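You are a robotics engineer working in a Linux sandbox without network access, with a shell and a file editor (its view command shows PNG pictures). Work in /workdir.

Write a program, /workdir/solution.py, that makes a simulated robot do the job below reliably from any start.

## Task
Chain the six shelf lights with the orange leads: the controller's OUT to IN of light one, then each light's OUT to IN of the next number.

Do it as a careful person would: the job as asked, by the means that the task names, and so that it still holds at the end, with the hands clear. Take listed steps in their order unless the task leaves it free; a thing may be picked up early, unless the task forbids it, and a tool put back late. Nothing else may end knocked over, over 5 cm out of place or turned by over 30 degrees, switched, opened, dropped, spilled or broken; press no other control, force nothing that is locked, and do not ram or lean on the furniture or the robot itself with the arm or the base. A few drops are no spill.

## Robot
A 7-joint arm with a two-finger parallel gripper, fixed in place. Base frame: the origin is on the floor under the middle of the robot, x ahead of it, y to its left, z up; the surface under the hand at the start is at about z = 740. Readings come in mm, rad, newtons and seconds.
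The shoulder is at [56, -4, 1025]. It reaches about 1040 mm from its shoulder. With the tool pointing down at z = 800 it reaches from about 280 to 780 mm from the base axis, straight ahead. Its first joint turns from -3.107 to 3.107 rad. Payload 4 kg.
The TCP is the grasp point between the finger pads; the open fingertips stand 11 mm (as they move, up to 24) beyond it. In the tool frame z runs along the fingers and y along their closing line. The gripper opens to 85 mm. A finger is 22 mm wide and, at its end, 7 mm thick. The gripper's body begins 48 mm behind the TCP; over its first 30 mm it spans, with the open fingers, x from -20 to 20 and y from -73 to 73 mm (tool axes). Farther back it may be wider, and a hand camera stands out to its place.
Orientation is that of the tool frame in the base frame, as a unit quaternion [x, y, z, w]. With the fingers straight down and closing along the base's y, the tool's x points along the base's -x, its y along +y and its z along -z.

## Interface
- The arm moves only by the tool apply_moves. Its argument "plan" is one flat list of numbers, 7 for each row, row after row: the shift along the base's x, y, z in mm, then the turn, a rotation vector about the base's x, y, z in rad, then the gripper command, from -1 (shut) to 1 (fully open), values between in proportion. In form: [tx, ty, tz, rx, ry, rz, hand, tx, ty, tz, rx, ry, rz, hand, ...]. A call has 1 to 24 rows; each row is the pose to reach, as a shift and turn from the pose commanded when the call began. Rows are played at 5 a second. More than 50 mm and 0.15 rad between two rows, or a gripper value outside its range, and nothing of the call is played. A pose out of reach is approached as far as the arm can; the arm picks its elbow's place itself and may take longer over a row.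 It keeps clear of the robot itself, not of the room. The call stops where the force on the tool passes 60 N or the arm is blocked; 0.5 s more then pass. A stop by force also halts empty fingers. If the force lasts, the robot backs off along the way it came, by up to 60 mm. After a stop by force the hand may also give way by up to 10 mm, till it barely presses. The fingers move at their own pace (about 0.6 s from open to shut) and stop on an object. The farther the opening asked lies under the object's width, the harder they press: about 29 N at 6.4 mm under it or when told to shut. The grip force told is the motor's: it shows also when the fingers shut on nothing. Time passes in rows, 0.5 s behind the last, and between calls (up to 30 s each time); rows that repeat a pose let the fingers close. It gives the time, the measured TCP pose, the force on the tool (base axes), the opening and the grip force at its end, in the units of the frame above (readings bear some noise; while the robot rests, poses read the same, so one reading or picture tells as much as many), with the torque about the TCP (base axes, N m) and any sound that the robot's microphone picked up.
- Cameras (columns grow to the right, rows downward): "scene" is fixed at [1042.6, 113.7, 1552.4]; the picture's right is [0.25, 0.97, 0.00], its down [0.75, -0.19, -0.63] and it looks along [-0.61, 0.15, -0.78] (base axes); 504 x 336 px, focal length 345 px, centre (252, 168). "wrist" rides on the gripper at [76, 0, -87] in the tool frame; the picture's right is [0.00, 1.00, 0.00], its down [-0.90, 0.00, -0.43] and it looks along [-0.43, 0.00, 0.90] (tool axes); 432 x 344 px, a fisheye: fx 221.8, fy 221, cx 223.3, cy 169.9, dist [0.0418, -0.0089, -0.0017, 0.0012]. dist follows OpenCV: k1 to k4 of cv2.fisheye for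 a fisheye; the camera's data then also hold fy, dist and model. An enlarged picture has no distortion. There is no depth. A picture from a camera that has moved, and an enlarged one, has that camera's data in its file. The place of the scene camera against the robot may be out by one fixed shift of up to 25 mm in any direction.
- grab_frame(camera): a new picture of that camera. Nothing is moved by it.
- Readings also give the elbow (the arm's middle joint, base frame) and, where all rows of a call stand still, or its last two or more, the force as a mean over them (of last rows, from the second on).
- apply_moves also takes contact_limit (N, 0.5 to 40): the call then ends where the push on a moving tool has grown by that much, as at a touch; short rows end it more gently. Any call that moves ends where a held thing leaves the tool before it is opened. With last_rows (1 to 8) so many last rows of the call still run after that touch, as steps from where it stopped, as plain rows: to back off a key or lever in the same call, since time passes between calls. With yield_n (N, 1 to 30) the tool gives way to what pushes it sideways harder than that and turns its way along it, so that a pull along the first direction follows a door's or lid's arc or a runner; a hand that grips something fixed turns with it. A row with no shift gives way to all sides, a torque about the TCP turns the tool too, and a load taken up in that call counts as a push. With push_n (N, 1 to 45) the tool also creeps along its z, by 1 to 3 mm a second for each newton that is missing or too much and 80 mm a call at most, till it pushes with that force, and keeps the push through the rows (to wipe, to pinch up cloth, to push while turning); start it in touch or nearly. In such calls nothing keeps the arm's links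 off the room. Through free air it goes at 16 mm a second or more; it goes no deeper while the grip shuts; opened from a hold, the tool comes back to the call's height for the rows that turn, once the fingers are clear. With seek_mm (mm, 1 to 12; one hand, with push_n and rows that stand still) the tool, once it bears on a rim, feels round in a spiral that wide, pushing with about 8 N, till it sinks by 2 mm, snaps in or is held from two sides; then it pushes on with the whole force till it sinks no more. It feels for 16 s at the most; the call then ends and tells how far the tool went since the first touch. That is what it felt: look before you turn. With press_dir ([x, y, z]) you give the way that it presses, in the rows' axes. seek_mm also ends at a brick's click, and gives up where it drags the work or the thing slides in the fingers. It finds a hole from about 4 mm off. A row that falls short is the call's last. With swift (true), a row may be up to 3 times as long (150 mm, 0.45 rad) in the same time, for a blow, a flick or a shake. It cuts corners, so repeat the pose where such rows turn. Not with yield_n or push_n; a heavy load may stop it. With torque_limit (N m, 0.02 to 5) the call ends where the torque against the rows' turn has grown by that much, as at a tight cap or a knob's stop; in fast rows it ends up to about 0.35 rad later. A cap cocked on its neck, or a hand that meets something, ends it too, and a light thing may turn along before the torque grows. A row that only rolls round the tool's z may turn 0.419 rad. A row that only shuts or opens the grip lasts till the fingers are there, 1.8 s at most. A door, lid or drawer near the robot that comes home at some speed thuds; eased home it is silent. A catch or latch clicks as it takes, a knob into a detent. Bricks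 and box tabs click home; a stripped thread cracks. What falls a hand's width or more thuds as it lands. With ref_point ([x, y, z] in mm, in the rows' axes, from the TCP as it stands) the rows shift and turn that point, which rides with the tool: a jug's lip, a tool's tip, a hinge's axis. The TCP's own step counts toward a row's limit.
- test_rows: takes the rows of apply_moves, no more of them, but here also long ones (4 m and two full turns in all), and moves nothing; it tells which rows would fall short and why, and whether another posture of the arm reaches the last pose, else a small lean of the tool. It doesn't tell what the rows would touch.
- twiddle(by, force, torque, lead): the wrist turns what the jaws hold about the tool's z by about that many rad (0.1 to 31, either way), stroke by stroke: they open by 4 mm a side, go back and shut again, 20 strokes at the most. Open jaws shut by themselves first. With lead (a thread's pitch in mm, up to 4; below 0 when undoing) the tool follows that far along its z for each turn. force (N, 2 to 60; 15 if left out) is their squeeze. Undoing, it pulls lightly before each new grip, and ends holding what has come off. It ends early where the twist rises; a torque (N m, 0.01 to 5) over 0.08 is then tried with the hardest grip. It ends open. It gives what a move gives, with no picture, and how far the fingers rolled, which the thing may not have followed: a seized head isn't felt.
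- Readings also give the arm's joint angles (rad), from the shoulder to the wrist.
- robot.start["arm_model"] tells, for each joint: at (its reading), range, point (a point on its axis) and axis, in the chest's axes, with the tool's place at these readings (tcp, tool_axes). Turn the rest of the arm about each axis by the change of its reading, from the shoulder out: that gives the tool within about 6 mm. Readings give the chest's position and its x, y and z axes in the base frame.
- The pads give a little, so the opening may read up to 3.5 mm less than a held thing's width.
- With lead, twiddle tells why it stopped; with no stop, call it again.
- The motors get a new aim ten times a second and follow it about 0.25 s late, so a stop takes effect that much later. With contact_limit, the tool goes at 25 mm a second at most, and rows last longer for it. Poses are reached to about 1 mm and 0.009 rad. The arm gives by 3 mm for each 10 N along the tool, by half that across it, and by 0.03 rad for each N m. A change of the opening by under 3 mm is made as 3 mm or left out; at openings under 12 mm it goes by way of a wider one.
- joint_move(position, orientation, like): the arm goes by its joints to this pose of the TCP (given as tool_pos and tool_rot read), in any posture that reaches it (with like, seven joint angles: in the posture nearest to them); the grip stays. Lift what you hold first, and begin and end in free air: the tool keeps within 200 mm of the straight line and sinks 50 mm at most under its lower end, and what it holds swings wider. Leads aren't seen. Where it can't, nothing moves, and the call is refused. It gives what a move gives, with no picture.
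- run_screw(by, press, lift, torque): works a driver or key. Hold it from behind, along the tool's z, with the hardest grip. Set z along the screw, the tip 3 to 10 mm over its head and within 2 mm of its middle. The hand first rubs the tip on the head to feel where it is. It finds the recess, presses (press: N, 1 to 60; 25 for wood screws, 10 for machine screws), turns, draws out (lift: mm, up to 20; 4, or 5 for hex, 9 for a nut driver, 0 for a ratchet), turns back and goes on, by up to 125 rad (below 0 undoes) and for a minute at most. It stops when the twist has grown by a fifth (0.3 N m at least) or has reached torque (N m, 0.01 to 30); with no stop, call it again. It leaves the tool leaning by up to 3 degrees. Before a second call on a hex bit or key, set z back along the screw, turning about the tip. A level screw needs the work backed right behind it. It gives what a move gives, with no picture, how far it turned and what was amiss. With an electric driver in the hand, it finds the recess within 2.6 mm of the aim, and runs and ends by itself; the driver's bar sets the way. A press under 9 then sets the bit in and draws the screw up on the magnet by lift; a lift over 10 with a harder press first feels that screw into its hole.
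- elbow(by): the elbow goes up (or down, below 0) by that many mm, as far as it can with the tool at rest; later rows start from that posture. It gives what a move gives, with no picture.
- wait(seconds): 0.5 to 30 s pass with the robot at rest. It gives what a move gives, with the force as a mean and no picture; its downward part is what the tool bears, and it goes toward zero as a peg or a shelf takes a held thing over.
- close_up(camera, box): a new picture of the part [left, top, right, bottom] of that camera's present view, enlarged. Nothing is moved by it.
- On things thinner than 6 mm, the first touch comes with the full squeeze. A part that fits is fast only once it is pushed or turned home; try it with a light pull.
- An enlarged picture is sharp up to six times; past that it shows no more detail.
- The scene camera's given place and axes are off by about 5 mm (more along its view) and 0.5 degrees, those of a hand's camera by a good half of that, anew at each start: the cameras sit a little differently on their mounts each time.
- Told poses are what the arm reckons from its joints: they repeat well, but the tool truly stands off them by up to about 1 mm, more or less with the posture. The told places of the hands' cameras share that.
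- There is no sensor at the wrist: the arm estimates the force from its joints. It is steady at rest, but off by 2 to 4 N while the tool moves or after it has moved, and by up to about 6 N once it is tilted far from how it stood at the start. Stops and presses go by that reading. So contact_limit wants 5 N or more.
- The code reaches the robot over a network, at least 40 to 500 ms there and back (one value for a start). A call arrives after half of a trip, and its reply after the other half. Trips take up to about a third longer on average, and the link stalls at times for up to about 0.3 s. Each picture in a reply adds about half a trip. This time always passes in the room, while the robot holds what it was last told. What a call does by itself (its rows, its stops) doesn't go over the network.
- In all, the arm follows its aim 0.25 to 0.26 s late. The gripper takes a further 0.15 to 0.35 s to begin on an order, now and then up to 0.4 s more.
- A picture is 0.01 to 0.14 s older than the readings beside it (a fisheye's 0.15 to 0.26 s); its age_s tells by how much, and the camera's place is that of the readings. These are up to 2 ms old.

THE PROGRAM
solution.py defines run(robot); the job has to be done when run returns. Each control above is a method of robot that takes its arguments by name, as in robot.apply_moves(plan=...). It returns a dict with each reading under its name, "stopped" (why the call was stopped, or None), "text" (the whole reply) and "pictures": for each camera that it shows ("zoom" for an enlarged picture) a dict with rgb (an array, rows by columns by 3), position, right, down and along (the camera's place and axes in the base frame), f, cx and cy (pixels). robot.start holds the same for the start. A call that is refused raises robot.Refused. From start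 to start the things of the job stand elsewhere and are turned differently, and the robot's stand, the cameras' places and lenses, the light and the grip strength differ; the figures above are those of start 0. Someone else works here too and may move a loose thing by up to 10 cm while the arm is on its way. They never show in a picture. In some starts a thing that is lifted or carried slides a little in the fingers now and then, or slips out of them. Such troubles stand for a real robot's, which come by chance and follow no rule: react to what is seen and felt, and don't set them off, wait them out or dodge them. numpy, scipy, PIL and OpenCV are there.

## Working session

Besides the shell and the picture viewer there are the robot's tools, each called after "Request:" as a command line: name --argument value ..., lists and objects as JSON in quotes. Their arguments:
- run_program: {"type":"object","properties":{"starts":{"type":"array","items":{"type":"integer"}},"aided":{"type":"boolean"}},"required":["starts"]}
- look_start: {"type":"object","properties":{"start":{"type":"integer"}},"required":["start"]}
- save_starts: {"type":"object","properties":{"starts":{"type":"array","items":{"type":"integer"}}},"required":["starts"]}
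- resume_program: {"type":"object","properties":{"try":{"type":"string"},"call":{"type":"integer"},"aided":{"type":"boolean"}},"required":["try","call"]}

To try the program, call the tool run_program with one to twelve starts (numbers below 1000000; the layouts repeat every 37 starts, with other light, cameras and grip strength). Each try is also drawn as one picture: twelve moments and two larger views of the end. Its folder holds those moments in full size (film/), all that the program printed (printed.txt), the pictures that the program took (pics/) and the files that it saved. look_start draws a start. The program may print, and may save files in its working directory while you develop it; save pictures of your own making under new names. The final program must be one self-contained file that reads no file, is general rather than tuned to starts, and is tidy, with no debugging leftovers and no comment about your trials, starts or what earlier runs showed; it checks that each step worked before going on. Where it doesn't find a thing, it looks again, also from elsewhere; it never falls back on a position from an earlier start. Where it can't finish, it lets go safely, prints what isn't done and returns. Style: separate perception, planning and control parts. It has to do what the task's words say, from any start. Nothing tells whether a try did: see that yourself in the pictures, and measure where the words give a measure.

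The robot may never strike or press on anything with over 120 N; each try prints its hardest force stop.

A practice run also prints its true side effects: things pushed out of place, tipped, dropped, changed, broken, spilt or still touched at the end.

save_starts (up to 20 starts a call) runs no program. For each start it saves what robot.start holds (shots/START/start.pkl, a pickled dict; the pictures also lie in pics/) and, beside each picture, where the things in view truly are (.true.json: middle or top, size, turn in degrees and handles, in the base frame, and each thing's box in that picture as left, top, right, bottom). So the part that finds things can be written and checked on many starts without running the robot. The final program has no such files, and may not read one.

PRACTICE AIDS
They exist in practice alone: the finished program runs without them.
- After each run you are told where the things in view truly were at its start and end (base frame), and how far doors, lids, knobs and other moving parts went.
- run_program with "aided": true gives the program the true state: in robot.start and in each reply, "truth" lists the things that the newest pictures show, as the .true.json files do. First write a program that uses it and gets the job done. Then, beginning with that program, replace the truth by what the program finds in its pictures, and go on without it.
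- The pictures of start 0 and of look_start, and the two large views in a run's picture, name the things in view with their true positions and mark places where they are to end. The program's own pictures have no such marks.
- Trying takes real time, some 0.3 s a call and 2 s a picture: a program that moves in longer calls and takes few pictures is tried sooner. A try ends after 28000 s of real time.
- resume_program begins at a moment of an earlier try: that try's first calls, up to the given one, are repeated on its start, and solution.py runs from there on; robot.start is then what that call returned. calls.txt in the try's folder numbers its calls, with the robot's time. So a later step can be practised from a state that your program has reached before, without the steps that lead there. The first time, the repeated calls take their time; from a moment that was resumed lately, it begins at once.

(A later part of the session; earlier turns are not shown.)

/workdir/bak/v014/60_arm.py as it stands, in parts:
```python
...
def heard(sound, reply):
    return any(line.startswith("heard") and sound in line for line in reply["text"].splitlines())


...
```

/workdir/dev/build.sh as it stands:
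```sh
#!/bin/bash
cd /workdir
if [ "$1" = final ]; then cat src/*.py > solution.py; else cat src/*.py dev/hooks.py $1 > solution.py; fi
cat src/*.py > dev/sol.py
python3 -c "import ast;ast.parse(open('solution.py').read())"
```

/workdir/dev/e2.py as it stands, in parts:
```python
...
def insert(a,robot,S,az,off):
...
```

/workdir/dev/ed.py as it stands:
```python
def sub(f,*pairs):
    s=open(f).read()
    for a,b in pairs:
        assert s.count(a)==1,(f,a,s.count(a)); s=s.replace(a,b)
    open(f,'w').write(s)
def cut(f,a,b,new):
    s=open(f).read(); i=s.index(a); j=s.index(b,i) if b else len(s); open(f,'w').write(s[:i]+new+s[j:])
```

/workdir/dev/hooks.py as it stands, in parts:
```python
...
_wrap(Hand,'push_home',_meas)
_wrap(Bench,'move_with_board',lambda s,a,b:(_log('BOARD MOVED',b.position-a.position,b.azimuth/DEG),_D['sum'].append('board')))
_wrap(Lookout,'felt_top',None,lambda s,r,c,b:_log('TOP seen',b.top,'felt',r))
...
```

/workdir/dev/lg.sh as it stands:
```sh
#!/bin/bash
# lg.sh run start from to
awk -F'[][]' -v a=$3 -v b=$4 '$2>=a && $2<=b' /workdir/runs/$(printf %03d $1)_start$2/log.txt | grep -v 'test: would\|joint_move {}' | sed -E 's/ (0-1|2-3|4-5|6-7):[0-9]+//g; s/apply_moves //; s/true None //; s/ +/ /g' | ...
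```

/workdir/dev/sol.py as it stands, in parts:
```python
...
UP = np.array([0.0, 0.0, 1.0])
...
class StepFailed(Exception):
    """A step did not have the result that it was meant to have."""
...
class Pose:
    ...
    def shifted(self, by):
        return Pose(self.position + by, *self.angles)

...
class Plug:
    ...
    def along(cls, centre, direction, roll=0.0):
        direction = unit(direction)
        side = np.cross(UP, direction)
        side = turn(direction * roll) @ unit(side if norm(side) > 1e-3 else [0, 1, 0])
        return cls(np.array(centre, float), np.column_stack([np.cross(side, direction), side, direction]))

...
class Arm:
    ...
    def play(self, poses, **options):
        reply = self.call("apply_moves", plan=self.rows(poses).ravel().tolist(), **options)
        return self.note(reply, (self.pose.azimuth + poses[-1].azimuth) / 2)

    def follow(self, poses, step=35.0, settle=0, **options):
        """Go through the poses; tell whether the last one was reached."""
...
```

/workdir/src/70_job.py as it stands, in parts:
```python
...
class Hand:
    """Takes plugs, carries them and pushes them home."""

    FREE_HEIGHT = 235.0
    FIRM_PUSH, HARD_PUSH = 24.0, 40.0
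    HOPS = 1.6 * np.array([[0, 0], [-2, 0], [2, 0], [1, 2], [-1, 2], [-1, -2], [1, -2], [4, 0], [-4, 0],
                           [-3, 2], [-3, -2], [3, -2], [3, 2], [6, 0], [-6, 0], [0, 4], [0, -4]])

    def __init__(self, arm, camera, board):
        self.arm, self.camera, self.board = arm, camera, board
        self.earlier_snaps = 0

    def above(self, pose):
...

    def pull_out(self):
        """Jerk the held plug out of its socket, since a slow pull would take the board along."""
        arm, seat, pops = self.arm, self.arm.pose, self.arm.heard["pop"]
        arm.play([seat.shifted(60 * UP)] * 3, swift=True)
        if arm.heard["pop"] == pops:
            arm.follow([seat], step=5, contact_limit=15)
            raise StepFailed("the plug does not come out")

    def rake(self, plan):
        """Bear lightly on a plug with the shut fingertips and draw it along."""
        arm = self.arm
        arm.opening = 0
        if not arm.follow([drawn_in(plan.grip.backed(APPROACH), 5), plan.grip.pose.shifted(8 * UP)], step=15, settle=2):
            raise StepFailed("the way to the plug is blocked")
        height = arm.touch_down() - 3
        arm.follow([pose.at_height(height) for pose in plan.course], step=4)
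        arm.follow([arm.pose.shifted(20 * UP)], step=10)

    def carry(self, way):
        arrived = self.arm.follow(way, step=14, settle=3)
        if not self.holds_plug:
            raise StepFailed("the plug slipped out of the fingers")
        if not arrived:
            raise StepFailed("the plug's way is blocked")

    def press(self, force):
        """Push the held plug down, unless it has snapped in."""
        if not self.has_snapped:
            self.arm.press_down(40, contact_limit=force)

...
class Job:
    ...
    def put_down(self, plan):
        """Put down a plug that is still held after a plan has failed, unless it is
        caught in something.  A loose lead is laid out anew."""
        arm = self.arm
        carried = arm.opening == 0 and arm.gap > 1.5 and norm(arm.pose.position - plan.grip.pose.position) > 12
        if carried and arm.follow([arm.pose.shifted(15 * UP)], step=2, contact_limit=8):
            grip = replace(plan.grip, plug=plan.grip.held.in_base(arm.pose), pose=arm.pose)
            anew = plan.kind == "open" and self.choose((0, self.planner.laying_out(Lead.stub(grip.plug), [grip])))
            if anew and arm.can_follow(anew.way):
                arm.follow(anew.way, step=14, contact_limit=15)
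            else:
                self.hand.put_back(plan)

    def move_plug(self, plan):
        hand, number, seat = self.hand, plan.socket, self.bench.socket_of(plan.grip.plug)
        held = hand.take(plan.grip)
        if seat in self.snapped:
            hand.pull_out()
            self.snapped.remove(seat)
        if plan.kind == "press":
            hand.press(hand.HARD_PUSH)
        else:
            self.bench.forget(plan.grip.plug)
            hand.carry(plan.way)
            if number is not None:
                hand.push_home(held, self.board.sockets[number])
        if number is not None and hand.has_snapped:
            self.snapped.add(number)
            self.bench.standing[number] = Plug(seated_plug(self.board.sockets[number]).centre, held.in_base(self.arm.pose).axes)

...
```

View /workdir/runs/027_start14805/x.png

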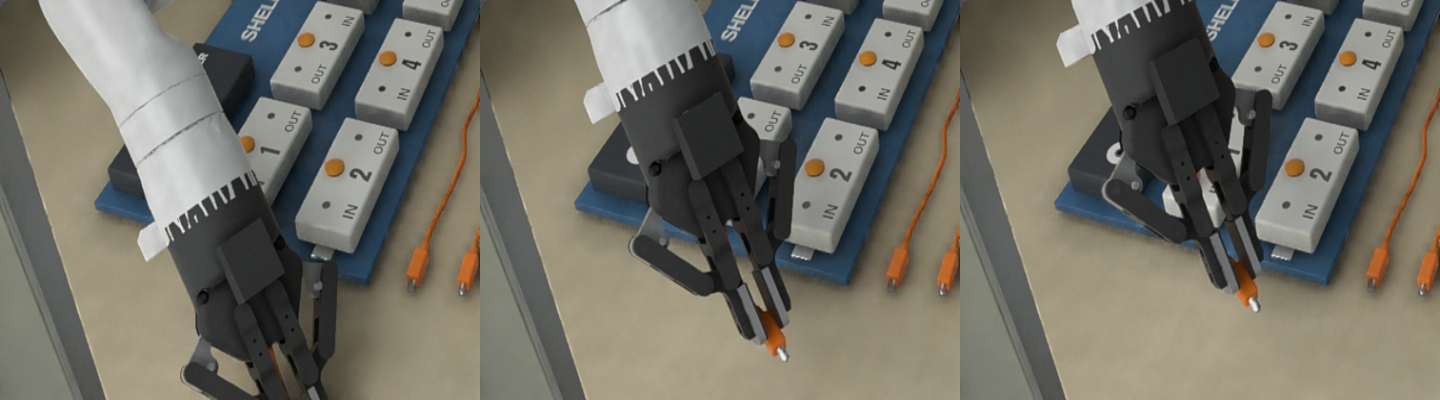

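```bash
cd /workdir && cat > /tmp/e.py <<'E'
import sys; sys.path.insert(0,'dev')
from ed import *
cut('src/70_job.py','    def pull_out(self)','    def rake(self','''    def pull_out(self, snapped):
        """Jerk the held plug out of its socket, since a slow pull would take the board
        along.  A plug that has snapped in and is not heard to come out is pushed home again."""
        arm, seat, pops = self.arm, self.arm.pose, self.arm.heard["pop"]
        arm.play([seat.shifted(60 * UP)] * 3, swift=True)
        if snapped and arm.heard["pop"] == pops:
            arm.follow([seat], step=5, contact_limit=self.FIRM_PUSH)
            self.press(self.FIRM_PUSH)
            raise StepFailed("the plug does not come out")

''')
sub('src/70_job.py',
('''    FIRM_PUSH, HARD_PUSH = 24.0, 40.0''','''    TUG, FIRM_PUSH, HARD_PUSH = 14.0, 24.0, 40.0'''),
('''        arrived = self.arm.follow(way, step=14, settle=3)''','''        arrived = self.arm.follow(way, step=14, settle=3, contact_limit=self.TUG)'''),
('''arm.follow(anew.way, step=14, contact_limit=15)''','''arm.follow(anew.way, step=14, contact_limit=Hand.TUG)'''),
('''        if seat in self.snapped:
            hand.pull_out()
            self.snapped.remove(seat)
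        if plan.kind == "press":
            hand.press(hand.HARD_PUSH)
        else:
''','''        if plan.kind == "press":
            hand.press(hand.HARD_PUSH)
        else:
            if seat is not None:
                hand.pull_out(seat in self.snapped)
                self.snapped.discard(seat)
'''))
E
python3 /tmp/e.py; dev/build.sh; rm -rf bak/v028; cp -r src bak/v028
```

```text
(no output)
```

Request:
run_program --starts '[12,13,14,15,16,17,18,19,20,21,22,23]'

```text
start 12: the program ran to its end; ended at 1372 s after 662 calls; force stops 0; side effects: none; picture: runs/028_start12/film.png
truly, at the start (base frame, mm): orange lead middle [450.0, 449.0, 744.0]; orange plug middle [357.0, 338.0, 746.0], turned -40.0 degrees; orange plug middle [544.0, 559.0, 746.0], turned -40.0 degrees; orange lead middle [515.0, 131.0, 744.0]; orange plug middle [622.0, 35.0, 746.0], turned 48.0 degrees; orange plug middle [407.0, 228.0, 746.0], turned 48.0 degrees; orange lead middle [504.0, 197.0, 744.0]; orange plug middle [608.0, 96.0, 746.0], turned 46.0 degrees; orange plug middle [401.0, 298.0, 746.0], turned 46.0 degrees; orange lead middle [538.0, 213.0, 744.0]; orange plug middle [644.0, 114.0, 746.0], turned 47.0 degrees; orange plug middle [432.0, 312.0, 746.0], turned 47.0 degrees; orange lead middle [841.0, 123.0, 745.0]; orange plug middle [715.0, 51.0, 746.0], turned -60.0 degrees; orange plug middle [969.0, 190.0, 746.0], turned -63.0 degrees; orange lead middle [878.0, 122.0, 744.0]
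truly, at the end (base frame, mm): orange lead middle [606.0, 511.0, 803.0]; orange plug middle [627.0, 521.0, 789.0], turned 160.0 degrees; orange plug middle [563.0, 474.0, 788.0], turned -147.0 degrees; orange lead middle [607.0, 384.0, 822.0]; orange plug middle [650.0, 377.0, 788.0], turned -6.0 degrees; orange plug middle [583.0, 317.0, 788.0], turned -132.0 degrees; orange lead middle [632.0, 358.0, 823.0]; orange plug middle [544.0, 360.0, 788.0], turned -134.0 degrees; orange plug middle [698.0, 325.0, 788.0], turned -171.0 degrees; orange lead middle [554.0, 449.0, 842.0]; orange plug middle [496.0, 413.0, 788.0], turned -79.0 degrees; orange plug middle [611.0, 421.0, 788.0], turned -151.0 degrees; orange lead middle [701.0, 230.0, 825.0]; orange plug middle [631.0, 264.0, 789.0], turned -160.0 degrees; orange plug middle [719.0, 168.0, 788.0], turned -172.0 degrees; orange lead middle [740.0, 253.0, 824.0]
real 1578 sim 1365.5 [] fococococfocforc {'snap': 12} []

start 13: the program ran to its end; ended at 1281 s after 622 calls; force stops 0; side effects: none; picture: runs/028_start13/film.png
truly, at the start (base frame, mm): orange lead middle [261.0, 443.0, 744.0]; orange plug middle [156.0, 343.0, 746.0], turned -47.0 degrees; orange plug middle [367.0, 542.0, 746.0], turned -47.0 degrees; orange lead middle [313.0, 184.0, 744.0]; orange plug middle [408.0, 74.0, 746.0], turned 41.0 degrees; orange plug middle [219.0, 293.0, 746.0], turned 41.0 degrees; orange lead middle [394.0, 166.0, 744.0]; orange plug middle [494.0, 62.0, 746.0], turned 44.0 degrees; orange plug middle [293.0, 270.0, 746.0], turned 44.0 degrees; orange lead middle [422.0, 186.0, 744.0]; orange plug middle [526.0, 85.0, 746.0], turned 46.0 degrees; orange plug middle [319.0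, 287.0, 746.0], turned 46.0 degrees; orange lead middle [614.0, 98.0, 744.0]; orange plug middle [512.0, -4.0, 746.0], turned -45.0 degrees; orange plug middle [717.0, 201.0, 746.0], turned -45.0 degrees; orange lead middle [729.0, 130.0, 744.0]
truly, at the end (base frame, mm): orange lead middle [412.0, 506.0, 847.0]; orange plug middle [399.0, 450.0, 788.0], turned -9.0 degrees; orange plug middle [459.0, 504.0, 788.0], turned -124.0 degrees; orange lead middle [389.0, 382.0, 861.0]; orange plug middle [339.0, 383.0, 788.0], turned -170.0 degrees; orange plug middle [453.0, 402.0, 788.0], turned -101.0 degrees; orange lead middle [470.0, 311.0, 861.0]; orange plug middle [436.0, 295.0, 789.0], turned -5.0 degrees; orange plug middle [496.0, 363.0, 788.0], turned -2.0 degrees; orange lead middle [459.0, 316.0, 829.0]; orange plug middle [549.0, 315.0, 788.0], turned 43.0 degrees; orange plug middle [393.0, 335.0, 788.0], turned -102.0 degrees; orange lead middle [592.0, 243.0, 847.0]; orange plug middle [592.0, 276.0, 788.0], turned -63.0 degrees; orange plug middle [532.0, 209.0, 788.0], turned 150.0 degrees; orange lead middle [565.0, 217.0, 839.0]
real 1450 sim 1273.4 [] ocococococococ {'snap': 13, 'thud': 1, 'pop': 1} ["353:plug's way is blocke"]

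start 14: the program ran to its end; ended at 977 s after 541 calls; force stops 0; side effects: none; picture: runs/028_start14/film.png
truly, at the start (base frame, mm): orange lead middle [291.0, 515.0, 744.0]; orange plug middle [196.0, 406.0, 746.0], turned -41.0 degrees; orange plug middle [387.0, 624.0, 746.0], turned -41.0 degrees; orange lead middle [335.0, 239.0, 744.0]; orange plug middle [434.0, 133.0, 746.0], turned 43.0 degrees; orange plug middle [237.0, 345.0, 746.0], turned 43.0 degrees; orange lead middle [347.0, 274.0, 744.0]; orange plug middle [449.0, 170.0, 746.0], turned 44.0 degrees; orange plug middle [246.0, 377.0, 746.0], turned 44.0 degrees; orange lead middle [407.0, 302.0, 744.0]; orange plug middle [507.0, 197.0, 746.0], turned 44.0 degrees; orange plug middle [307.0, 407.0, 746.0], turned 44.0 degrees; orange lead middle [717.0, 232.0, 744.0]; orange plug middle [615.0, 129.0, 746.0], turned -44.0 degrees; orange plug middle [819.0, 334.0, 746.0], turned -46.0 degrees; orange lead middle [681.0, 142.0, 744.0]
truly, at the end (base frame, mm): orange lead middle [486.0, 562.0, 849.0]; orange plug middle [426.0, 541.0, 788.0], turned 45.0 degrees; orange plug middle [489.0, 591.0, 788.0], turned -18.0 degrees; orange lead middle [456.0, 435.0, 835.0]; orange plug middle [516.0, 448.0, 789.0], turned 51.0 degrees; orange plug middle [452.0, 385.0, 788.0], turned -106.0 degrees; orange lead middle [494.0, 410.0, 824.0]; orange plug middle [411.0, 426.0, 788.0], turned -157.0 degrees; orange plug middle [567.0, 396.0, 789.0], turned -136.0 degrees; orange lead middle [412.0, 517.0, 832.0]; orange plug middle [361.0, 478.0, 788.0], turned -77.0 degrees; orange plug middle [476.0, 489.0, 788.0], turned -127.0 degrees; orange lead middle [587.0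, 329.0, 808.0]; orange plug middle [607.0, 355.0, 788.0], turned 27.0 degrees; orange plug middle [543.0, 292.0, 789.0], turned 61.0 degrees; orange lead middle [523.0, 270.0, 839.0]
real 1190 sim 970.7 [] ococococococ {'snap': 12} []

start 15: the program ran to its end; ended at 1608 s after 717 calls; force stops 0; side effects: none; picture: runs/028_start15/film.png
truly, at the start (base frame, mm): orange lead middle [306.0, 576.0, 744.0]; orange plug middle [194.0, 484.0, 746.0], turned -51.0 degrees; orange plug middle [418.0, 668.0, 746.0], turned -51.0 degrees; orange lead middle [312.0, 320.0, 744.0]; orange plug middle [408.0, 212.0, 746.0], turned 41.0 degrees; orange plug middle [217.0, 429.0, 746.0], turned 41.0 degrees; orange lead middle [351.0, 334.0, 744.0]; orange plug middle [452.0, 231.0, 746.0], turned 44.0 degrees; orange plug middle [249.0, 437.0, 746.0], turned 44.0 degrees; orange lead middle [444.0, 306.0, 744.0]; orange plug middle [545.0, 202.0, 746.0], turned 44.0 degrees; orange plug middle [344.0, 410.0, 746.0], turned 44.0 degrees; orange lead middle [670.0, 226.0, 744.0]; orange plug middle [570.0, 121.0, 746.0], turned -44.0 degrees; orange plug middle [770.0, 331.0, 746.0], turned -44.0 degrees; orange lead middle [744.0, 267.0, 744.0]
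truly, at the end (base frame, mm): orange lead middle [502.0, 604.0, 816.0]; orange plug middle [504.0, 621.0, 789.0], turned -97.0 degrees; orange plug middle [440.0, 571.0, 788.0], turned -138.0 degrees; orange lead middle [427.0, 549.0, 827.0]; orange plug middle [489.0, 519.0, 789.0], turned -54.0 degrees; orange plug middle [374.0, 510.0, 788.0], turned -106.0 degrees; orange lead middle [505.0, 471.0, 828.0]; orange plug middle [578.0, 425.0, 788.0], turned 23.0 degrees; orange plug middle [424.0, 457.0, 789.0], turned -103.0 degrees; orange lead middle [466.0, 468.0, 828.0]; orange plug middle [529.0, 477.0, 788.0], turned 40.0 degrees; orange plug middle [464.0, 415.0, 788.0], turned -106.0 degrees; orange lead middle [582.0, 331.0, 821.0]; orange plug middle [603.0, 268.0, 788.0], turned 32.0 degrees; orange plug middle [513.0, 363.0, 788.0], turned 57.0 degrees; orange lead middle [603.0, 318.0, 827.0]
real 1746 sim 1599.9 [] fococcopcocococ {'snap': 12} ['649:plug does not find i']

start 16: the program ran to its end; ended at 1328 s after 819 calls; force stops 0; side effects: none; picture: runs/028_start16/film.png
truly, at the start (base frame, mm): orange lead middle [354.0, 553.0, 743.0]; orange plug middle [264.0, 439.0, 746.0], turned -38.0 degrees; orange plug middle [443.0, 667.0, 746.0], turned -38.0 degrees; orange lead middle [314.0, 334.0, 744.0]; orange plug middle [418.0, 234.0, 746.0], turned 43.0 degrees; orange plug middle [198.0, 421.0, 746.0], turned 59.0 degrees; orange lead middle [375.0, 280.0, 744.0]; orange plug middle [494.0, 199.0, 746.0], turned 47.0 degrees; orange plug middle [242.0, 335.0, 746.0], turned 73.0 degrees; orange lead middle [438.0, 319.0, 744.0]; orange plug middle [535.0, 212.0, 746.0], turned 42.0 degrees; orange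 plug middle [341.0, 427.0, 746.0], turned 42.0 degrees; orange lead middle [706.0, 261.0, 744.0]; orange plug middle [600.0, 162.0, 746.0], turned -47.0 degrees; orange plug middle [812.0, 360.0, 746.0], turned -47.0 degrees; orange lead middle [814.0, 275.0, 744.0]
truly, at the end (base frame, mm): orange lead middle [478.0, 585.0, 827.0]; orange plug middle [435.0, 576.0, 788.0], turned 51.0 degrees; orange plug middle [497.0, 626.0, 788.0], turned -6.0 degrees; orange lead middle [465.0, 474.0, 834.0]; orange plug middle [525.0, 482.0, 789.0], turned 6.0 degrees; orange plug middle [460.0, 420.0, 788.0], turned -105.0 degrees; orange lead middle [571.0, 346.0, 841.0]; orange plug middle [601.0, 274.0, 788.0], turned 44.0 degrees; orange plug middle [510.0, 368.0, 788.0], turned 105.0 degrees; orange lead middle [414.0, 549.0, 826.0]; orange plug middle [369.0, 513.0, 788.0], turned -74.0 degrees; orange plug middle [484.0, 524.0, 788.0], turned -135.0 degrees; orange lead middle [512.0, 468.0, 835.0]; orange plug middle [420.0, 462.0, 788.0], turned -85.0 degrees; orange plug middle [575.0, 431.0, 788.0], turned 98.0 degrees; orange lead middle [586.0, 384.0, 849.0]
real 1516 sim 1322.2 [] ocococococfoc {'snap': 12} ['board', 'board', 'board', 'board', 'board', 'board', 'board', 'board']

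start 17: the program ran to its end; ended at 1356 s after 720 calls; force stops 0; side effects: none; picture: runs/028_start17/film.png
truly, at the start (base frame, mm): orange lead middle [379.0, 551.0, 744.0]; orange plug middle [270.0, 456.0, 746.0], turned -49.0 degrees; orange plug middle [488.0, 646.0, 746.0], turned -49.0 degrees; orange lead middle [492.0, 238.0, 744.0]; orange plug middle [586.0, 128.0, 746.0], turned 40.0 degrees; orange plug middle [399.0, 348.0, 746.0], turned 38.0 degrees; orange lead middle [418.0, 316.0, 744.0]; orange plug middle [529.0, 223.0, 746.0], turned 50.0 degrees; orange plug middle [308.0, 409.0, 746.0], turned 50.0 degrees; orange lead middle [494.0, 323.0, 744.0]; orange plug middle [597.0, 222.0, 746.0], turned 45.0 degrees; orange plug middle [391.0, 425.0, 746.0], turned 45.0 degrees; orange lead middle [738.0, 247.0, 744.0]; orange plug middle [623.0, 159.0, 746.0], turned -53.0 degrees; orange plug middle [854.0, 334.0, 746.0], turned -53.0 degrees; orange lead middle [837.0, 227.0, 744.0]
truly, at the end (base frame, mm): orange lead middle [544.0, 593.0, 801.0]; orange plug middle [568.0, 604.0, 788.0], turned 170.0 degrees; orange plug middle [507.0, 552.0, 789.0], turned -152.0 degrees; orange lead middle [572.0, 441.0, 863.0]; orange plug middle [599.0, 462.0, 788.0], turned 146.0 degrees; orange plug middle [536.0, 397.0, 788.0], turned -136.0 degrees; orange lead middle [557.0, 420.0, 833.0]; orange plug middle [650.0, 411.0, 788.0], turned 23.0 degrees; orange plug middle [495.0, 438.0, 789.0], turned -125.0 degrees; orange lead middle [504.0, 529.0, 825.0]; orange plug middle [443.0, 489.0, 788.0], turned -160.0 degrees; orange plug middle [558.0, 503.0, 789.0], turned -152.0 degrees; orange lead middle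 [664.0, 318.0, 820.0]; orange plug middle [588.0, 347.0, 789.0], turned -93.0 degrees; orange plug middle [680.0, 256.0, 788.0], turned 79.0 degrees; orange lead middle [666.0, 329.0, 818.0]
real 1745 sim 1349.2 [] focococococfocc {'snap': 12} ['1240:plug has given way i']

start 18: the program ran to its end; ended at 1211 s after 591 calls; force stops 0; side effects: none; picture: runs/028_start18/film.png
truly, at the start (base frame, mm): orange lead middle [302.0, 598.0, 744.0]; orange plug middle [191.0, 504.0, 746.0], turned -50.0 degrees; orange plug middle [412.0, 691.0, 746.0], turned -50.0 degrees; orange lead middle [361.0, 256.0, 744.0]; orange plug middle [466.0, 156.0, 746.0], turned 46.0 degrees; orange plug middle [257.0, 356.0, 746.0], turned 46.0 degrees; orange lead middle [299.0, 328.0, 744.0]; orange plug middle [379.0, 207.0, 746.0], turned 32.0 degrees; orange plug middle [211.0, 443.0, 746.0], turned 40.0 degrees; orange lead middle [418.0, 345.0, 744.0]; orange plug middle [527.0, 249.0, 746.0], turned 49.0 degrees; orange plug middle [310.0, 441.0, 746.0], turned 49.0 degrees; orange lead middle [633.0, 257.0, 744.0]; orange plug middle [535.0, 150.0, 746.0], turned -43.0 degrees; orange plug middle [731.0, 363.0, 746.0], turned -43.0 degrees; orange lead middle [746.0, 244.0, 744.0]
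truly, at the end (base frame, mm): orange lead middle [398.0, 564.0, 844.0]; orange plug middle [350.0, 532.0, 788.0], turned 64.0 degrees; orange plug middle [464.0, 546.0, 788.0], turned -168.0 degrees; orange lead middle [531.0, 329.0, 841.0]; orange plug middle [494.0, 391.0, 788.0], turned -157.0 degrees; orange plug middle [588.0, 300.0, 788.0], turned -144.0 degrees; orange lead middle [449.0, 500.0, 824.0]; orange plug middle [506.0, 506.0, 788.0], turned 19.0 degrees; orange plug middle [443.0, 441.0, 788.0], turned -114.0 degrees; orange lead middle [451.0, 651.0, 845.0]; orange plug middle [474.0, 648.0, 788.0], turned 26.0 degrees; orange plug middle [412.0, 596.0, 789.0], turned 71.0 degrees; orange lead middle [562.0, 416.0, 834.0]; orange plug middle [536.0, 351.0, 788.0], turned -65.0 degrees; orange plug middle [599.0, 415.0, 788.0], turned -149.0 degrees; orange lead middle [485.0, 463.0, 816.0]
real 1383 sim 1204.2 [] fococococococ {'snap': 12} []

start 19: the program ran to its end; ended at 993 s after 560 calls; force stops 0; side effects: none; picture: runs/028_start19/film.png
truly, at the start (base frame, mm): orange lead middle [174.0, 526.0, 744.0]; orange plug middle [72.0, 424.0, 746.0], turned -45.0 degrees; orange plug middle [277.0, 628.0, 746.0], turned -45.0 degrees; orange lead middle [230.0, 254.0, 744.0]; orange plug middle [336.0, 156.0, 746.0], turned 48.0 degrees; orange plug middle [123.0, 351.0, 746.0], turned 48.0 degrees; orange lead middle [265.0, 279.0, 744.0]; orange plug middle [366.0, 175.0, 746.0], turned 44.0 degrees; orange plug middle [165.0, 384.0, 746.0], turned 44.0 degrees; orange lead middle [341.0, 258.0, 744.0]; orange plug middle [446.0, 158.0, 746.0], turned 46.0 degrees; orange plug middle [237.0, 359.0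, 746.0], turned 46.0 degrees; orange lead middle [660.0, 254.0, 744.0]; orange plug middle [559.0, 150.0, 746.0], turned -44.0 degrees; orange plug middle [760.0, 358.0, 746.0], turned -44.0 degrees; orange lead middle [635.0, 156.0, 744.0]
truly, at the end (base frame, mm): orange lead middle [329.0, 586.0, 840.0]; orange plug middle [323.0, 541.0, 789.0], turned 80.0 degrees; orange plug middle [387.0, 591.0, 788.0], turned -149.0 degrees; orange lead middle [406.0, 386.0, 826.0]; orange plug middle [347.0, 385.0, 788.0], turned -74.0 degrees; orange plug middle [413.0, 447.0, 788.0], turned 22.0 degrees; orange lead middle [303.0, 489.0, 859.0]; orange plug middle [257.0, 480.0, 788.0], turned -94.0 degrees; orange plug middle [373.0, 489.0, 788.0], turned -93.0 degrees; orange lead middle [393.0, 443.0, 836.0]; orange plug middle [307.0, 427.0, 789.0], turned -67.0 degrees; orange plug middle [462.0, 395.0, 789.0], turned -107.0 degrees; orange lead middle [497.0, 309.0, 819.0]; orange plug middle [436.0, 291.0, 788.0], turned -4.0 degrees; orange plug middle [502.0, 353.0, 788.0], turned 68.0 degrees; orange lead middle [458.0, 279.0, 845.0]
real 1190 sim 986.3 [] ococococococ {'snap': 12} ['board']

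start 20: the program ran to its end; ended at 1322 s after 649 calls; force stops 0; side effects: none; picture: runs/028_start20/film.png
truly, at the start (base frame, mm): orange lead middle [373.0, 493.0, 744.0]; orange plug middle [260.0, 402.0, 746.0], turned -51.0 degrees; orange plug middle [487.0, 583.0, 746.0], turned -51.0 degrees; orange lead middle [418.0, 220.0, 744.0]; orange plug middle [517.0, 115.0, 746.0], turned 43.0 degrees; orange plug middle [319.0, 326.0, 746.0], turned 43.0 degrees; orange lead middle [488.0, 198.0, 744.0]; orange plug middle [593.0, 98.0, 746.0], turned 46.0 degrees; orange plug middle [384.0, 299.0, 746.0], turned 46.0 degrees; orange lead middle [460.0, 277.0, 744.0]; orange plug middle [571.0, 184.0, 746.0], turned 50.0 degrees; orange plug middle [348.0, 369.0, 746.0], turned 50.0 degrees; orange lead middle [750.0, 158.0, 744.0]; orange plug middle [653.0, 51.0, 746.0], turned -42.0 degrees; orange plug middle [848.0, 265.0, 746.0], turned -42.0 degrees; orange lead middle [852.0, 211.0, 744.0]
truly, at the end (base frame, mm): orange lead middle [549.0, 551.0, 828.0]; orange plug middle [519.0, 491.0, 788.0], turned -152.0 degrees; orange plug middle [581.0, 543.0, 788.0], turned -166.0 degrees; orange lead middle [557.0, 397.0, 824.0]; orange plug middle [613.0, 400.0, 789.0], turned 19.0 degrees; orange plug middle [550.0, 336.0, 788.0], turned -128.0 degrees; orange lead middle [597.0, 365.0, 806.0]; orange plug middle [508.0, 376.0, 788.0], turned -143.0 degrees; orange plug middle [664.0, 350.0, 788.0], turned -168.0 degrees; orange lead middle [504.0, 458.0, 844.0]; orange plug middle [571.0, 441.0, 788.0], turned 22.0 degrees; orange plug middle [457.0, 426.0, 788.0], turned -118.0 degrees; orange lead middle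 [698.0, 260.0, 849.0]; orange plug middle [643.0, 245.0, 788.0], turned 46.0 degrees; orange plug middle [706.0, 310.0, 788.0], turned 43.0 degrees; orange lead middle [670.0, 248.0, 845.0]
real 1418 sim 1314.4 [] orrrcococococfoc {'snap': 12} []

start 21: the program ran to its end; ended at 1126 s after 581 calls; force stops 0; side effects: none; picture: runs/028_start21/film.png
truly, at the start (base frame, mm): orange lead middle [290.0, 412.0, 744.0]; orange plug middle [176.0, 322.0, 746.0], turned -52.0 degrees; orange plug middle [405.0, 501.0, 746.0], turned -52.0 degrees; orange lead middle [346.0, 150.0, 744.0]; orange plug middle [454.0, 53.0, 746.0], turned 48.0 degrees; orange plug middle [238.0, 246.0, 746.0], turned 48.0 degrees; orange lead middle [412.0, 141.0, 744.0]; orange plug middle [520.0, 45.0, 746.0], turned 48.0 degrees; orange plug middle [303.0, 237.0, 746.0], turned 48.0 degrees; orange lead middle [425.0, 191.0, 744.0]; orange plug middle [528.0, 89.0, 746.0], turned 45.0 degrees; orange plug middle [323.0, 294.0, 746.0], turned 45.0 degrees; orange lead middle [665.0, 86.0, 744.0]; orange plug middle [562.0, -15.0, 746.0], turned -46.0 degrees; orange plug middle [769.0, 187.0, 746.0], turned -46.0 degrees; orange lead middle [771.0, 103.0, 744.0]
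truly, at the end (base frame, mm): orange lead middle [477.0, 491.0, 846.0]; orange plug middle [454.0, 434.0, 789.0], turned -48.0 degrees; orange plug middle [520.0, 481.0, 788.0], turned -141.0 degrees; orange lead middle [477.0, 330.0, 830.0]; orange plug middle [541.0, 337.0, 788.0], turned 54.0 degrees; orange plug middle [474.0, 277.0, 788.0], turned -93.0 degrees; orange lead middle [518.0, 307.0, 809.0]; orange plug middle [435.0, 320.0, 788.0], turned -154.0 degrees; orange plug middle [589.0, 283.0, 788.0], turned -144.0 degrees; orange lead middle [437.0, 409.0, 831.0]; orange plug middle [387.0, 374.0, 789.0], turned -84.0 degrees; orange plug middle [503.0, 380.0, 788.0], turned -124.0 degrees; orange lead middle [539.0, 155.0, 826.0]; orange plug middle [522.0, 223.0, 788.0], turned 175.0 degrees; orange plug middle [608.0, 126.0, 788.0], turned -136.0 degrees; orange lead middle [610.0, 196.0, 854.0]
Looking for the lights: not all sockets are in view; looking again.
real 1276 sim 1119.8 [] ococococococ {'snap': 12} ['33:all sockets are in v']

start 22: the program ran to its end; ended at 1015 s after 559 calls; force stops 0; side effects: none; picture: runs/028_start22/film.png
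truly, at the start (base frame, mm): orange lead middle [202.0, 532.0, 744.0]; orange plug middle [101.0, 429.0, 746.0], turned -45.0 degrees; orange plug middle [304.0, 635.0, 746.0], turned -45.0 degrees; orange lead middle [255.0, 255.0, 744.0]; orange plug middle [357.0, 153.0, 746.0], turned 45.0 degrees; orange plug middle [153.0, 358.0, 746.0], turned 45.0 degrees; orange lead middle [314.0, 242.0, 744.0]; orange plug middle [416.0, 140.0, 746.0], turned 45.0 degrees; orange plug middle [211.0, 345.0, 746.0], turned 45.0 degrees; orange lead middle [366.0, 252.0, 744.0]; orange plug middle [475.0, 157.0, 746.0], turned 49.0 degrees; orange plug middle [256.0, 347.0, 746.0], turned 49.0 degrees; orange lead middle [594.0, 216.0, 744.0]; orange plug middle [497.0, 109.0, 746.0], turned -42.0 degrees; orange plug middle [691.0, 324.0, 746.0], turned -42.0 degrees; orange lead middle [698.0, 197.0, 744.0]
truly, at the end (base frame, mm): orange lead middle [339.0, 588.0, 845.0]; orange plug middle [331.0, 541.0, 788.0], turned 68.0 degrees; orange plug middle [393.0, 593.0, 788.0], turned -149.0 degrees; orange lead middle [319.0, 512.0, 847.0]; orange plug middle [268.0, 476.0, 789.0], turned -80.0 degrees; orange plug middle [384.0, 491.0, 788.0], turned -109.0 degrees; orange lead middle [364.0, 442.0, 827.0]; orange plug middle [425.0, 451.0, 788.0], turned 45.0 degrees; orange plug middle [362.0, 386.0, 788.0], turned -123.0 degrees; orange lead middle [399.0, 410.0, 824.0]; orange plug middle [477.0, 400.0, 788.0], turned 63.0 degrees; orange plug middle [321.0, 426.0, 788.0], turned -90.0 degrees; orange lead middle [488.0, 299.0, 843.0]; orange plug middle [414.0, 336.0, 788.0], turned -95.0 degrees; orange plug middle [507.0, 245.0, 788.0], turned 84.0 degrees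; orange lead middle [493.0, 313.0, 859.0]
real 1193 sim 1008.2 [] ococococococ {'snap': 12} []

start 23: the program ran to its end; ended at 1203 s after 673 calls; force stops 0; side effects: none; picture: runs/028_start23/film.png
truly, at the start (base frame, mm): orange lead middle [213.0, 522.0, 743.0]; orange plug middle [115.0, 416.0, 746.0], turned -43.0 degrees; orange plug middle [311.0, 628.0, 746.0], turned -43.0 degrees; orange lead middle [210.0, 367.0, 744.0]; orange plug middle [267.0, 234.0, 746.0], turned 24.0 degrees; orange plug middle [152.0, 500.0, 746.0], turned 24.0 degrees; orange lead middle [295.0, 228.0, 746.0]; orange plug middle [381.0, 113.0, 746.0], turned 34.0 degrees; orange plug middle [189.0, 325.0, 747.0], turned 56.0 degrees; orange lead middle [268.0, 289.0, 745.0]; orange plug middle [360.0, 177.0, 746.0], turned 37.0 degrees; orange plug middle [164.0, 389.0, 746.0], turned 51.0 degrees; orange lead middle [582.0, 248.0, 744.0]; orange plug middle [478.0, 147.0, 746.0], turned -46.0 degrees; orange plug middle [686.0, 349.0, 746.0], turned -46.0 degrees; orange lead middle [605.0, 150.0, 744.0]
truly, at the end (base frame, mm): orange lead middle [455.0, 350.0, 850.0]; orange plug middle [442.0, 296.0, 788.0], turned 44.0 degrees; orange plug middle [506.0, 360.0, 788.0], turned -110.0 degrees; orange lead middle [392.0, 447.0, 828.0]; orange plug middle [464.0, 401.0, 789.0], turned 16.0 degrees; orange plug middle [309.0, 429.0, 788.0], turned -104.0 degrees; orange lead middle [435.0, 274.0, 802.0]; orange plug middle [401.0, 337.0, 788.0], turned -166.0 degrees; orange plug middle [494.0, 245.0, 788.0], turned -120.0 degrees; orange lead middle [360.0, 450.0, 838.0]; orange plug middle [350.0, 388.0, 788.0], turned 12.0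 degrees; orange plug middle [414.0, 452.0, 788.0], turned -123.0 degrees; orange lead middle [327.0, 593.0, 836.0]; orange plug middle [383.0, 595.0, 788.0], turned 31.0 degrees; orange plug middle [321.0, 543.0, 788.0], turned -111.0 degrees; orange lead middle [317.0, 520.0, 830.0]
real 1376 sim 1196.4 [] ococococococ {'snap': 12} ['board']
```

```bash
cd /workdir
python3 -c "
import cv2,numpy as np
I=[cv2.imread(f'runs/028_start{s}/end.png') for s in range(12,24)]
I=[cv2.resize(a[int(.02*a.shape[0]):int(.92*a.shape[0]),int(.15*a.shape[1]):int(.85*a.shape[1])],(400,340),interpolation=cv2.INTER_AREA) for a in I]
cv2.imwrite('v/m.png',np.vstack([np.hstack(I[i:i+4]) for i in (0,4,8)]))"
```

```text
(no output)
```

View /workdir/v/m.png

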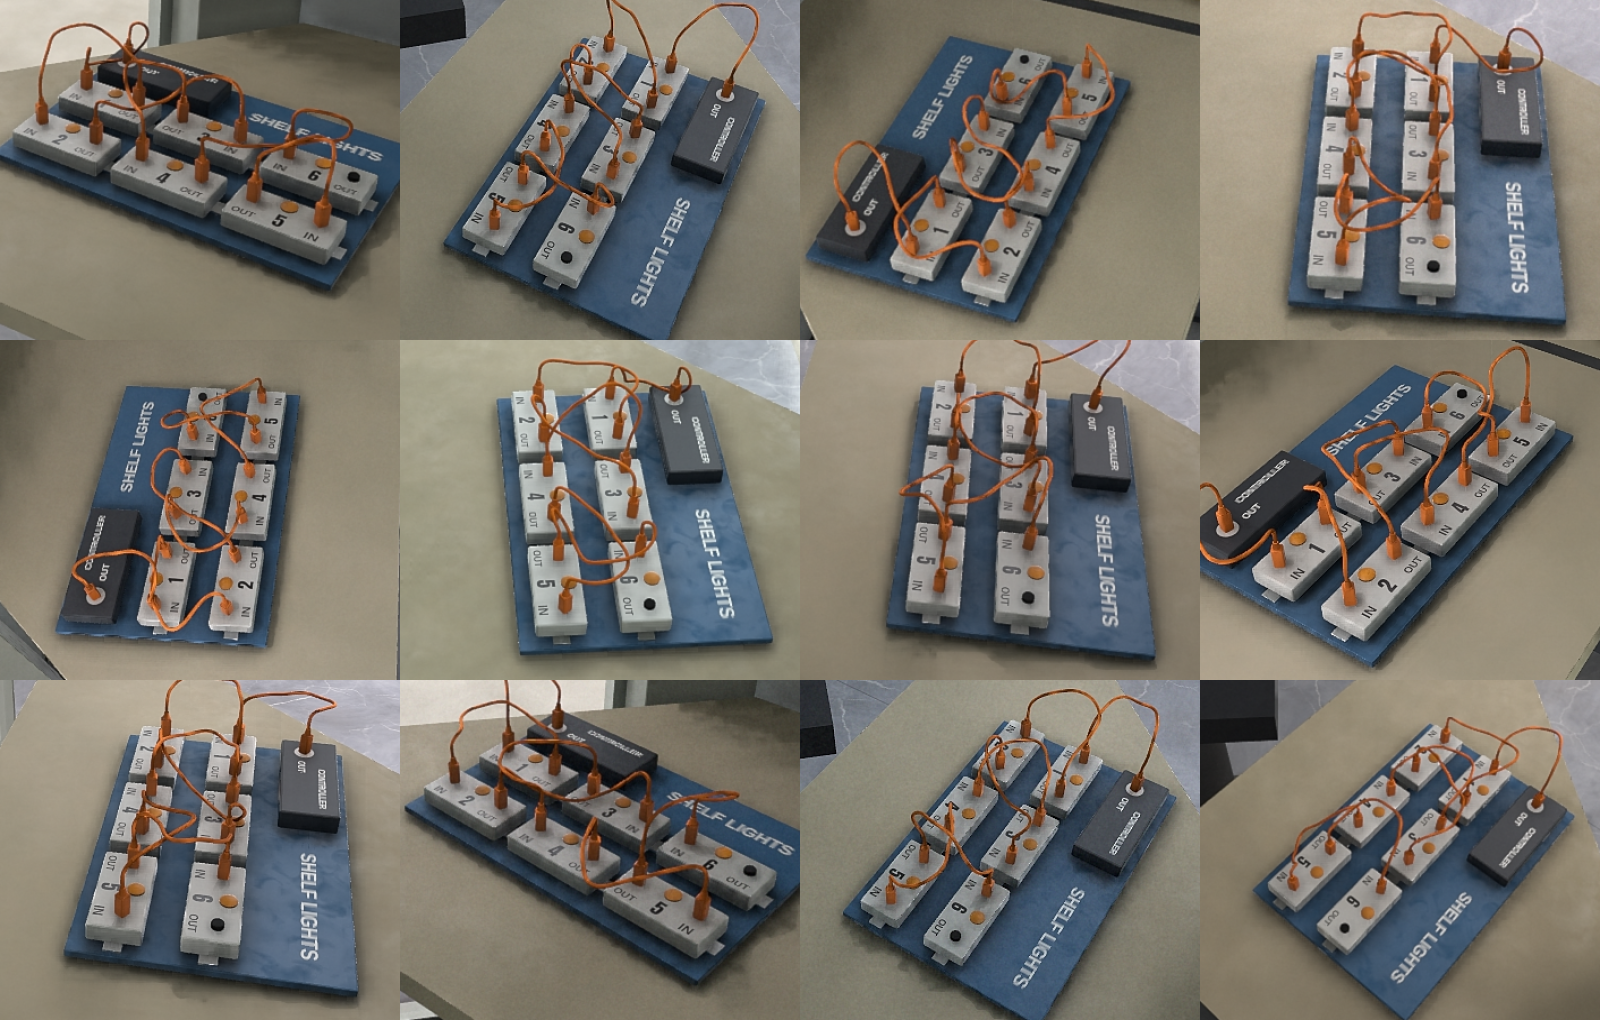

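```bash
cd /workdir && F="contact_limit': 6\|down 14\|aim"; N=16 W=170 dev/lg.sh 28 13 300 420 | grep -v "$F\|down 40"; echo; N=60 W=120 dev/lg.sh 28 15 505 900 | grep -v "$F\|contact_limit': 24" | awk '!/down 10/ || ++n<6'; echo; N=30 W=130 dev/lg.sh 28 17 1170 1275 | grep -v "$F"; echo; grep "plan" runs/028_start20/log.txt | head -5 | cut -c1-150; grep BOARD runs/028_start16/log.txt | cut -c1-50 | tr '\n' ' ' | sed 's/BOARD MOVED//g' | cut -c1-400; grep -h TOP runs/028_start{16,19,23}/log.txt
```

```text
[307] down 10 None False [ 0.5 0. -6.9]
[311] {'contact_limit': 24.0} [471.0, 397.9, 806.4] F [-0.1, 1.6, 1.5] gap 11.9 ['heard: snap', "stopped in row 14
[331] look 12 4 xxx......... (-86,-77,8)-2:7 (338,-97,6)-(51,-87,6):8 (43,-117,6)-(330,-135,6):1 (462,218,6)-(456,-70,6):1 (402,116,6)-(388,-171,6):2 strays []
[331] plan close 0.25 grip [-86 -77 8] pitch 9 c 0.23 slant -42 az -32 roll 0 -> 3 az -30 aside 0 spot None
[353] {'contact_limit': 14.0} [281.7, 389.4, 855.4] F [2.8, 0.0, -3.1] gap 11.9 ["stopped in row 9
[353] FAIL the plug's way is blocked (array([281.7, 389.4, 855.4]), 11.9)
[356] {'contact_limit': 8} [281.4, 387.7, 863.9] F [1.9, -1.9, -4.1] gap 11.9 ["stopped in row 8
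[361] {} [329.6, 399.3, 974.8] F [-0.9, 0.9, 0.6] gap 20.8 ['heard: thud']
[377] look 14 5 xxx......... 2-(-17,51,25):10 (338,-97,6)-(51,-87,6):8 (43,-117,6)-(330,-135,6):1 (462,218,6)-(456,-70,6):1 (402,116,6)-(388,-171,6):2 strays []
[377] plan open 2.47 grip [71 90 49] pitch 87 c 0.13 slant -42 az 117 roll -1 -> 2 az 118 aside 0 spot ([-84, -51], 132)
[400] {} [462.5, 400.4, 865.5] F [-1.2, 2.1, 1.5] gap 11.9 ['heard: pop']

[524] held 16 [ 3.8 0. 25.4] -42 gap 12.0
[542] down 10 None False [ 1.2 -0.2 -6.2]
[545] down 40 24.0 True [ 0.1 -0.4 -0.6]
[548] down 40 24.0 True [ 0. -0.1 -0.1]
[554] down 10 None False [ 0.3 0.2 -3.7]
[560] down 10 None False [-0.1 -0.5 -4.1]
[565] down 10 None False [-0.2 0.4 -4.5]
[571] down 10 None False [ 1.7 2.5 -5.3]
[574] down 40 24.0 True [ 0.1 0.1 -1. ]
[578] down 40 24.0 True [-0.1 0. 0. ]
[649] FAIL the plug does not find its socket (array([507.5, 510. , 804.2]), 12.0)
[691] look 17 5 xx.x........ (-137,-163,11)-3:24 (-43,-128,6)-(244,-127,6):2 (431,-41,6)-(429,246,6):1 (401,164,6)-(416,
[691] plan close 2.27 grip [-137 -163 11] pitch 24 c 0.35 slant 35 az 185 roll 0 -> 2 az -101 aside 0 spot None
[740] held 19 [ 0.5 -0. 20. ] 35 gap 12.0
[755] down 40 24.0 True [ 0.1 -0.4 -7.1]
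[779] look 20 4 xxxx........ 3-2:14 (-43,-128,6)-(244,-127,6):2 (431,-41,6)-(429,246,6):1 (401,164,6)-(416,-123,6):1 (53
[779] plan open 3.74 grip [ -43 -128 6] pitch 0 c 0.49 slant 35 az 90 roll 0 -> 4 az -64 aside 0 spot ([-116, -94], 117)
[831] held 22 [-4.8 0. 24.5] 35 gap 12.0
[847] down 40 24.0 True [-0.2 0. -1.7]
[850] down 40 24.0 True [-0.1 -0.1 -0.1]
[873] look 23 4 xxxxx....... 4-(-116,-117,6):8 (431,-41,6)-(429,246,6):1 (401,164,6)-(416,-123,6):1 (53,-91,6)-(339,-87,
[873] plan press 0.1 grip [74 1 52] pitch 86 c 0.1 slant 35 az 128 roll -1 -> 4 az 128 aside [] spot None
[899] {'contact_limit': 40.0} [417.6, 457.9, 804.9] F [-1.5, -2.0, 3.2] gap 12.0 ['heard: snap', "stopped in row 19
[899] down 40 40.0 True [-0.6 0.3 -5.5]

[1171] down 10 None False [ 0.1 0. -3.5]
[1176] down 10 None False [-0.1 -0.2 -4.5]
[1181] down 10 None False [ 0.2 0. -3.5]
[1185] down 10 None False [ 0.7 0.2 -4.3]
[1190] down 10 None False [ 0.2 0.4 -3.5]
[1194] down 10 None False [-0.1 -0.1 -4.6]
[1198] down 10 None False [-0.1 0. -3.8]
[1203] down 10 None False [ 0.1 0. -3.6]
[1208] down 10 None False [ 0.4 0.1 -4.8]
[1213] down 10 None False [ 0.5 0.4 -4.2]
[1218] down 10 None False [ 0.2 -0.2 -4.1]
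[1222] down 10 None False [ 0.3 0.4 -3.7]
[1227] down 10 None False [ 0.2 0.3 -3.8]
[1232] down 10 None False [ 2.2 0.8 -7.5]
[1235] {'contact_limit': 24.0} [622.8, 304.2, 801.4] F [2.3, -1.9, -0.3] gap 12.0 ["stopped in row 13
[1235] down 40 24.0 True [ 2.2 1.1 -2.8]
[1240] {'contact_limit': 40.0} [628.3, 305.7, 794.3] F [-1.8, -3.7, 2.0] gap 12.0 ["stopped in row 24
[1240] down 40 40.0 True [ 5.5 1.5 -7.1]
[1240] FAIL the plug has given way in the fingers (array([628.3, 305.7, 794.3]), 12.0)
[1268] look 45 5 xxxxxxxxxx.x (298,33,52)-11:35 8-9:16 strays []
[1268] plan close 3.79 grip [298 33 52] pitch 45 c 3.12 slant -60 az 0 roll -11 -> 10 az -5 aside 0 spot None

[95] plan open 7.76 grip [-87 132   6] pitch 0 c 0.49 slant 35 az -6 roll 0 -> 0 az -120 aside 0 spot ([-83, -19], -206)
[184] plan relay 3.13 grip [-93  24   8] pitch -1 c 0.48 slant -90 az 0 roll 0 -> None az -17 aside 0 spot ([-79, -10], -185)
[226] plan relay 3.05 grip [-82   6   8] pitch -1 c 0.48 slant -125 az -1 roll 0 -> None az -17 aside 0 spot ([-79, -10], -188)
[268] plan relay 4.14 grip [-83   5   8] pitch -2 c 0.48 slant -90 az -2 roll 0 -> None az 7 aside 0 spot ([-74, -1], -176)
[308] plan close 3.5 grip [-74   3   8] pitch 1 c 2.88 slant -68 az 0 roll 0 -> 1 az -23 aside 0 spot None
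[76]  [ 0.2 -0.   0. ] -0.01 [102]  [0. 0. 0.] -0.07 [127]  [ 0.1 -0.2  0. ] 0.03 [149]  [0.3 0.1 0. ] 0.02 [175]  [-0.6  0.   0. ] 0.01 [298]  [0.  2.3 0. ] -0.54 [458]  [-0.3 -0.3  0. ] 0.0 [539]  [0.1 0.1 0. ] 0.04 [641]  [ 0.1 -0.5  0. ] -0.1 [805]  [0.3 0.6 0. ] 0.05 [983]  [-0.2 -0.1  0. ] -0.02 [1230]  [ 0.6 -0.5  0. ] 0.07 
[50] TOP seen 775.57 felt 776.1
[42] TOP seen 777.37 felt 777.0
[44] TOP seen 776.51 felt 777.1
```

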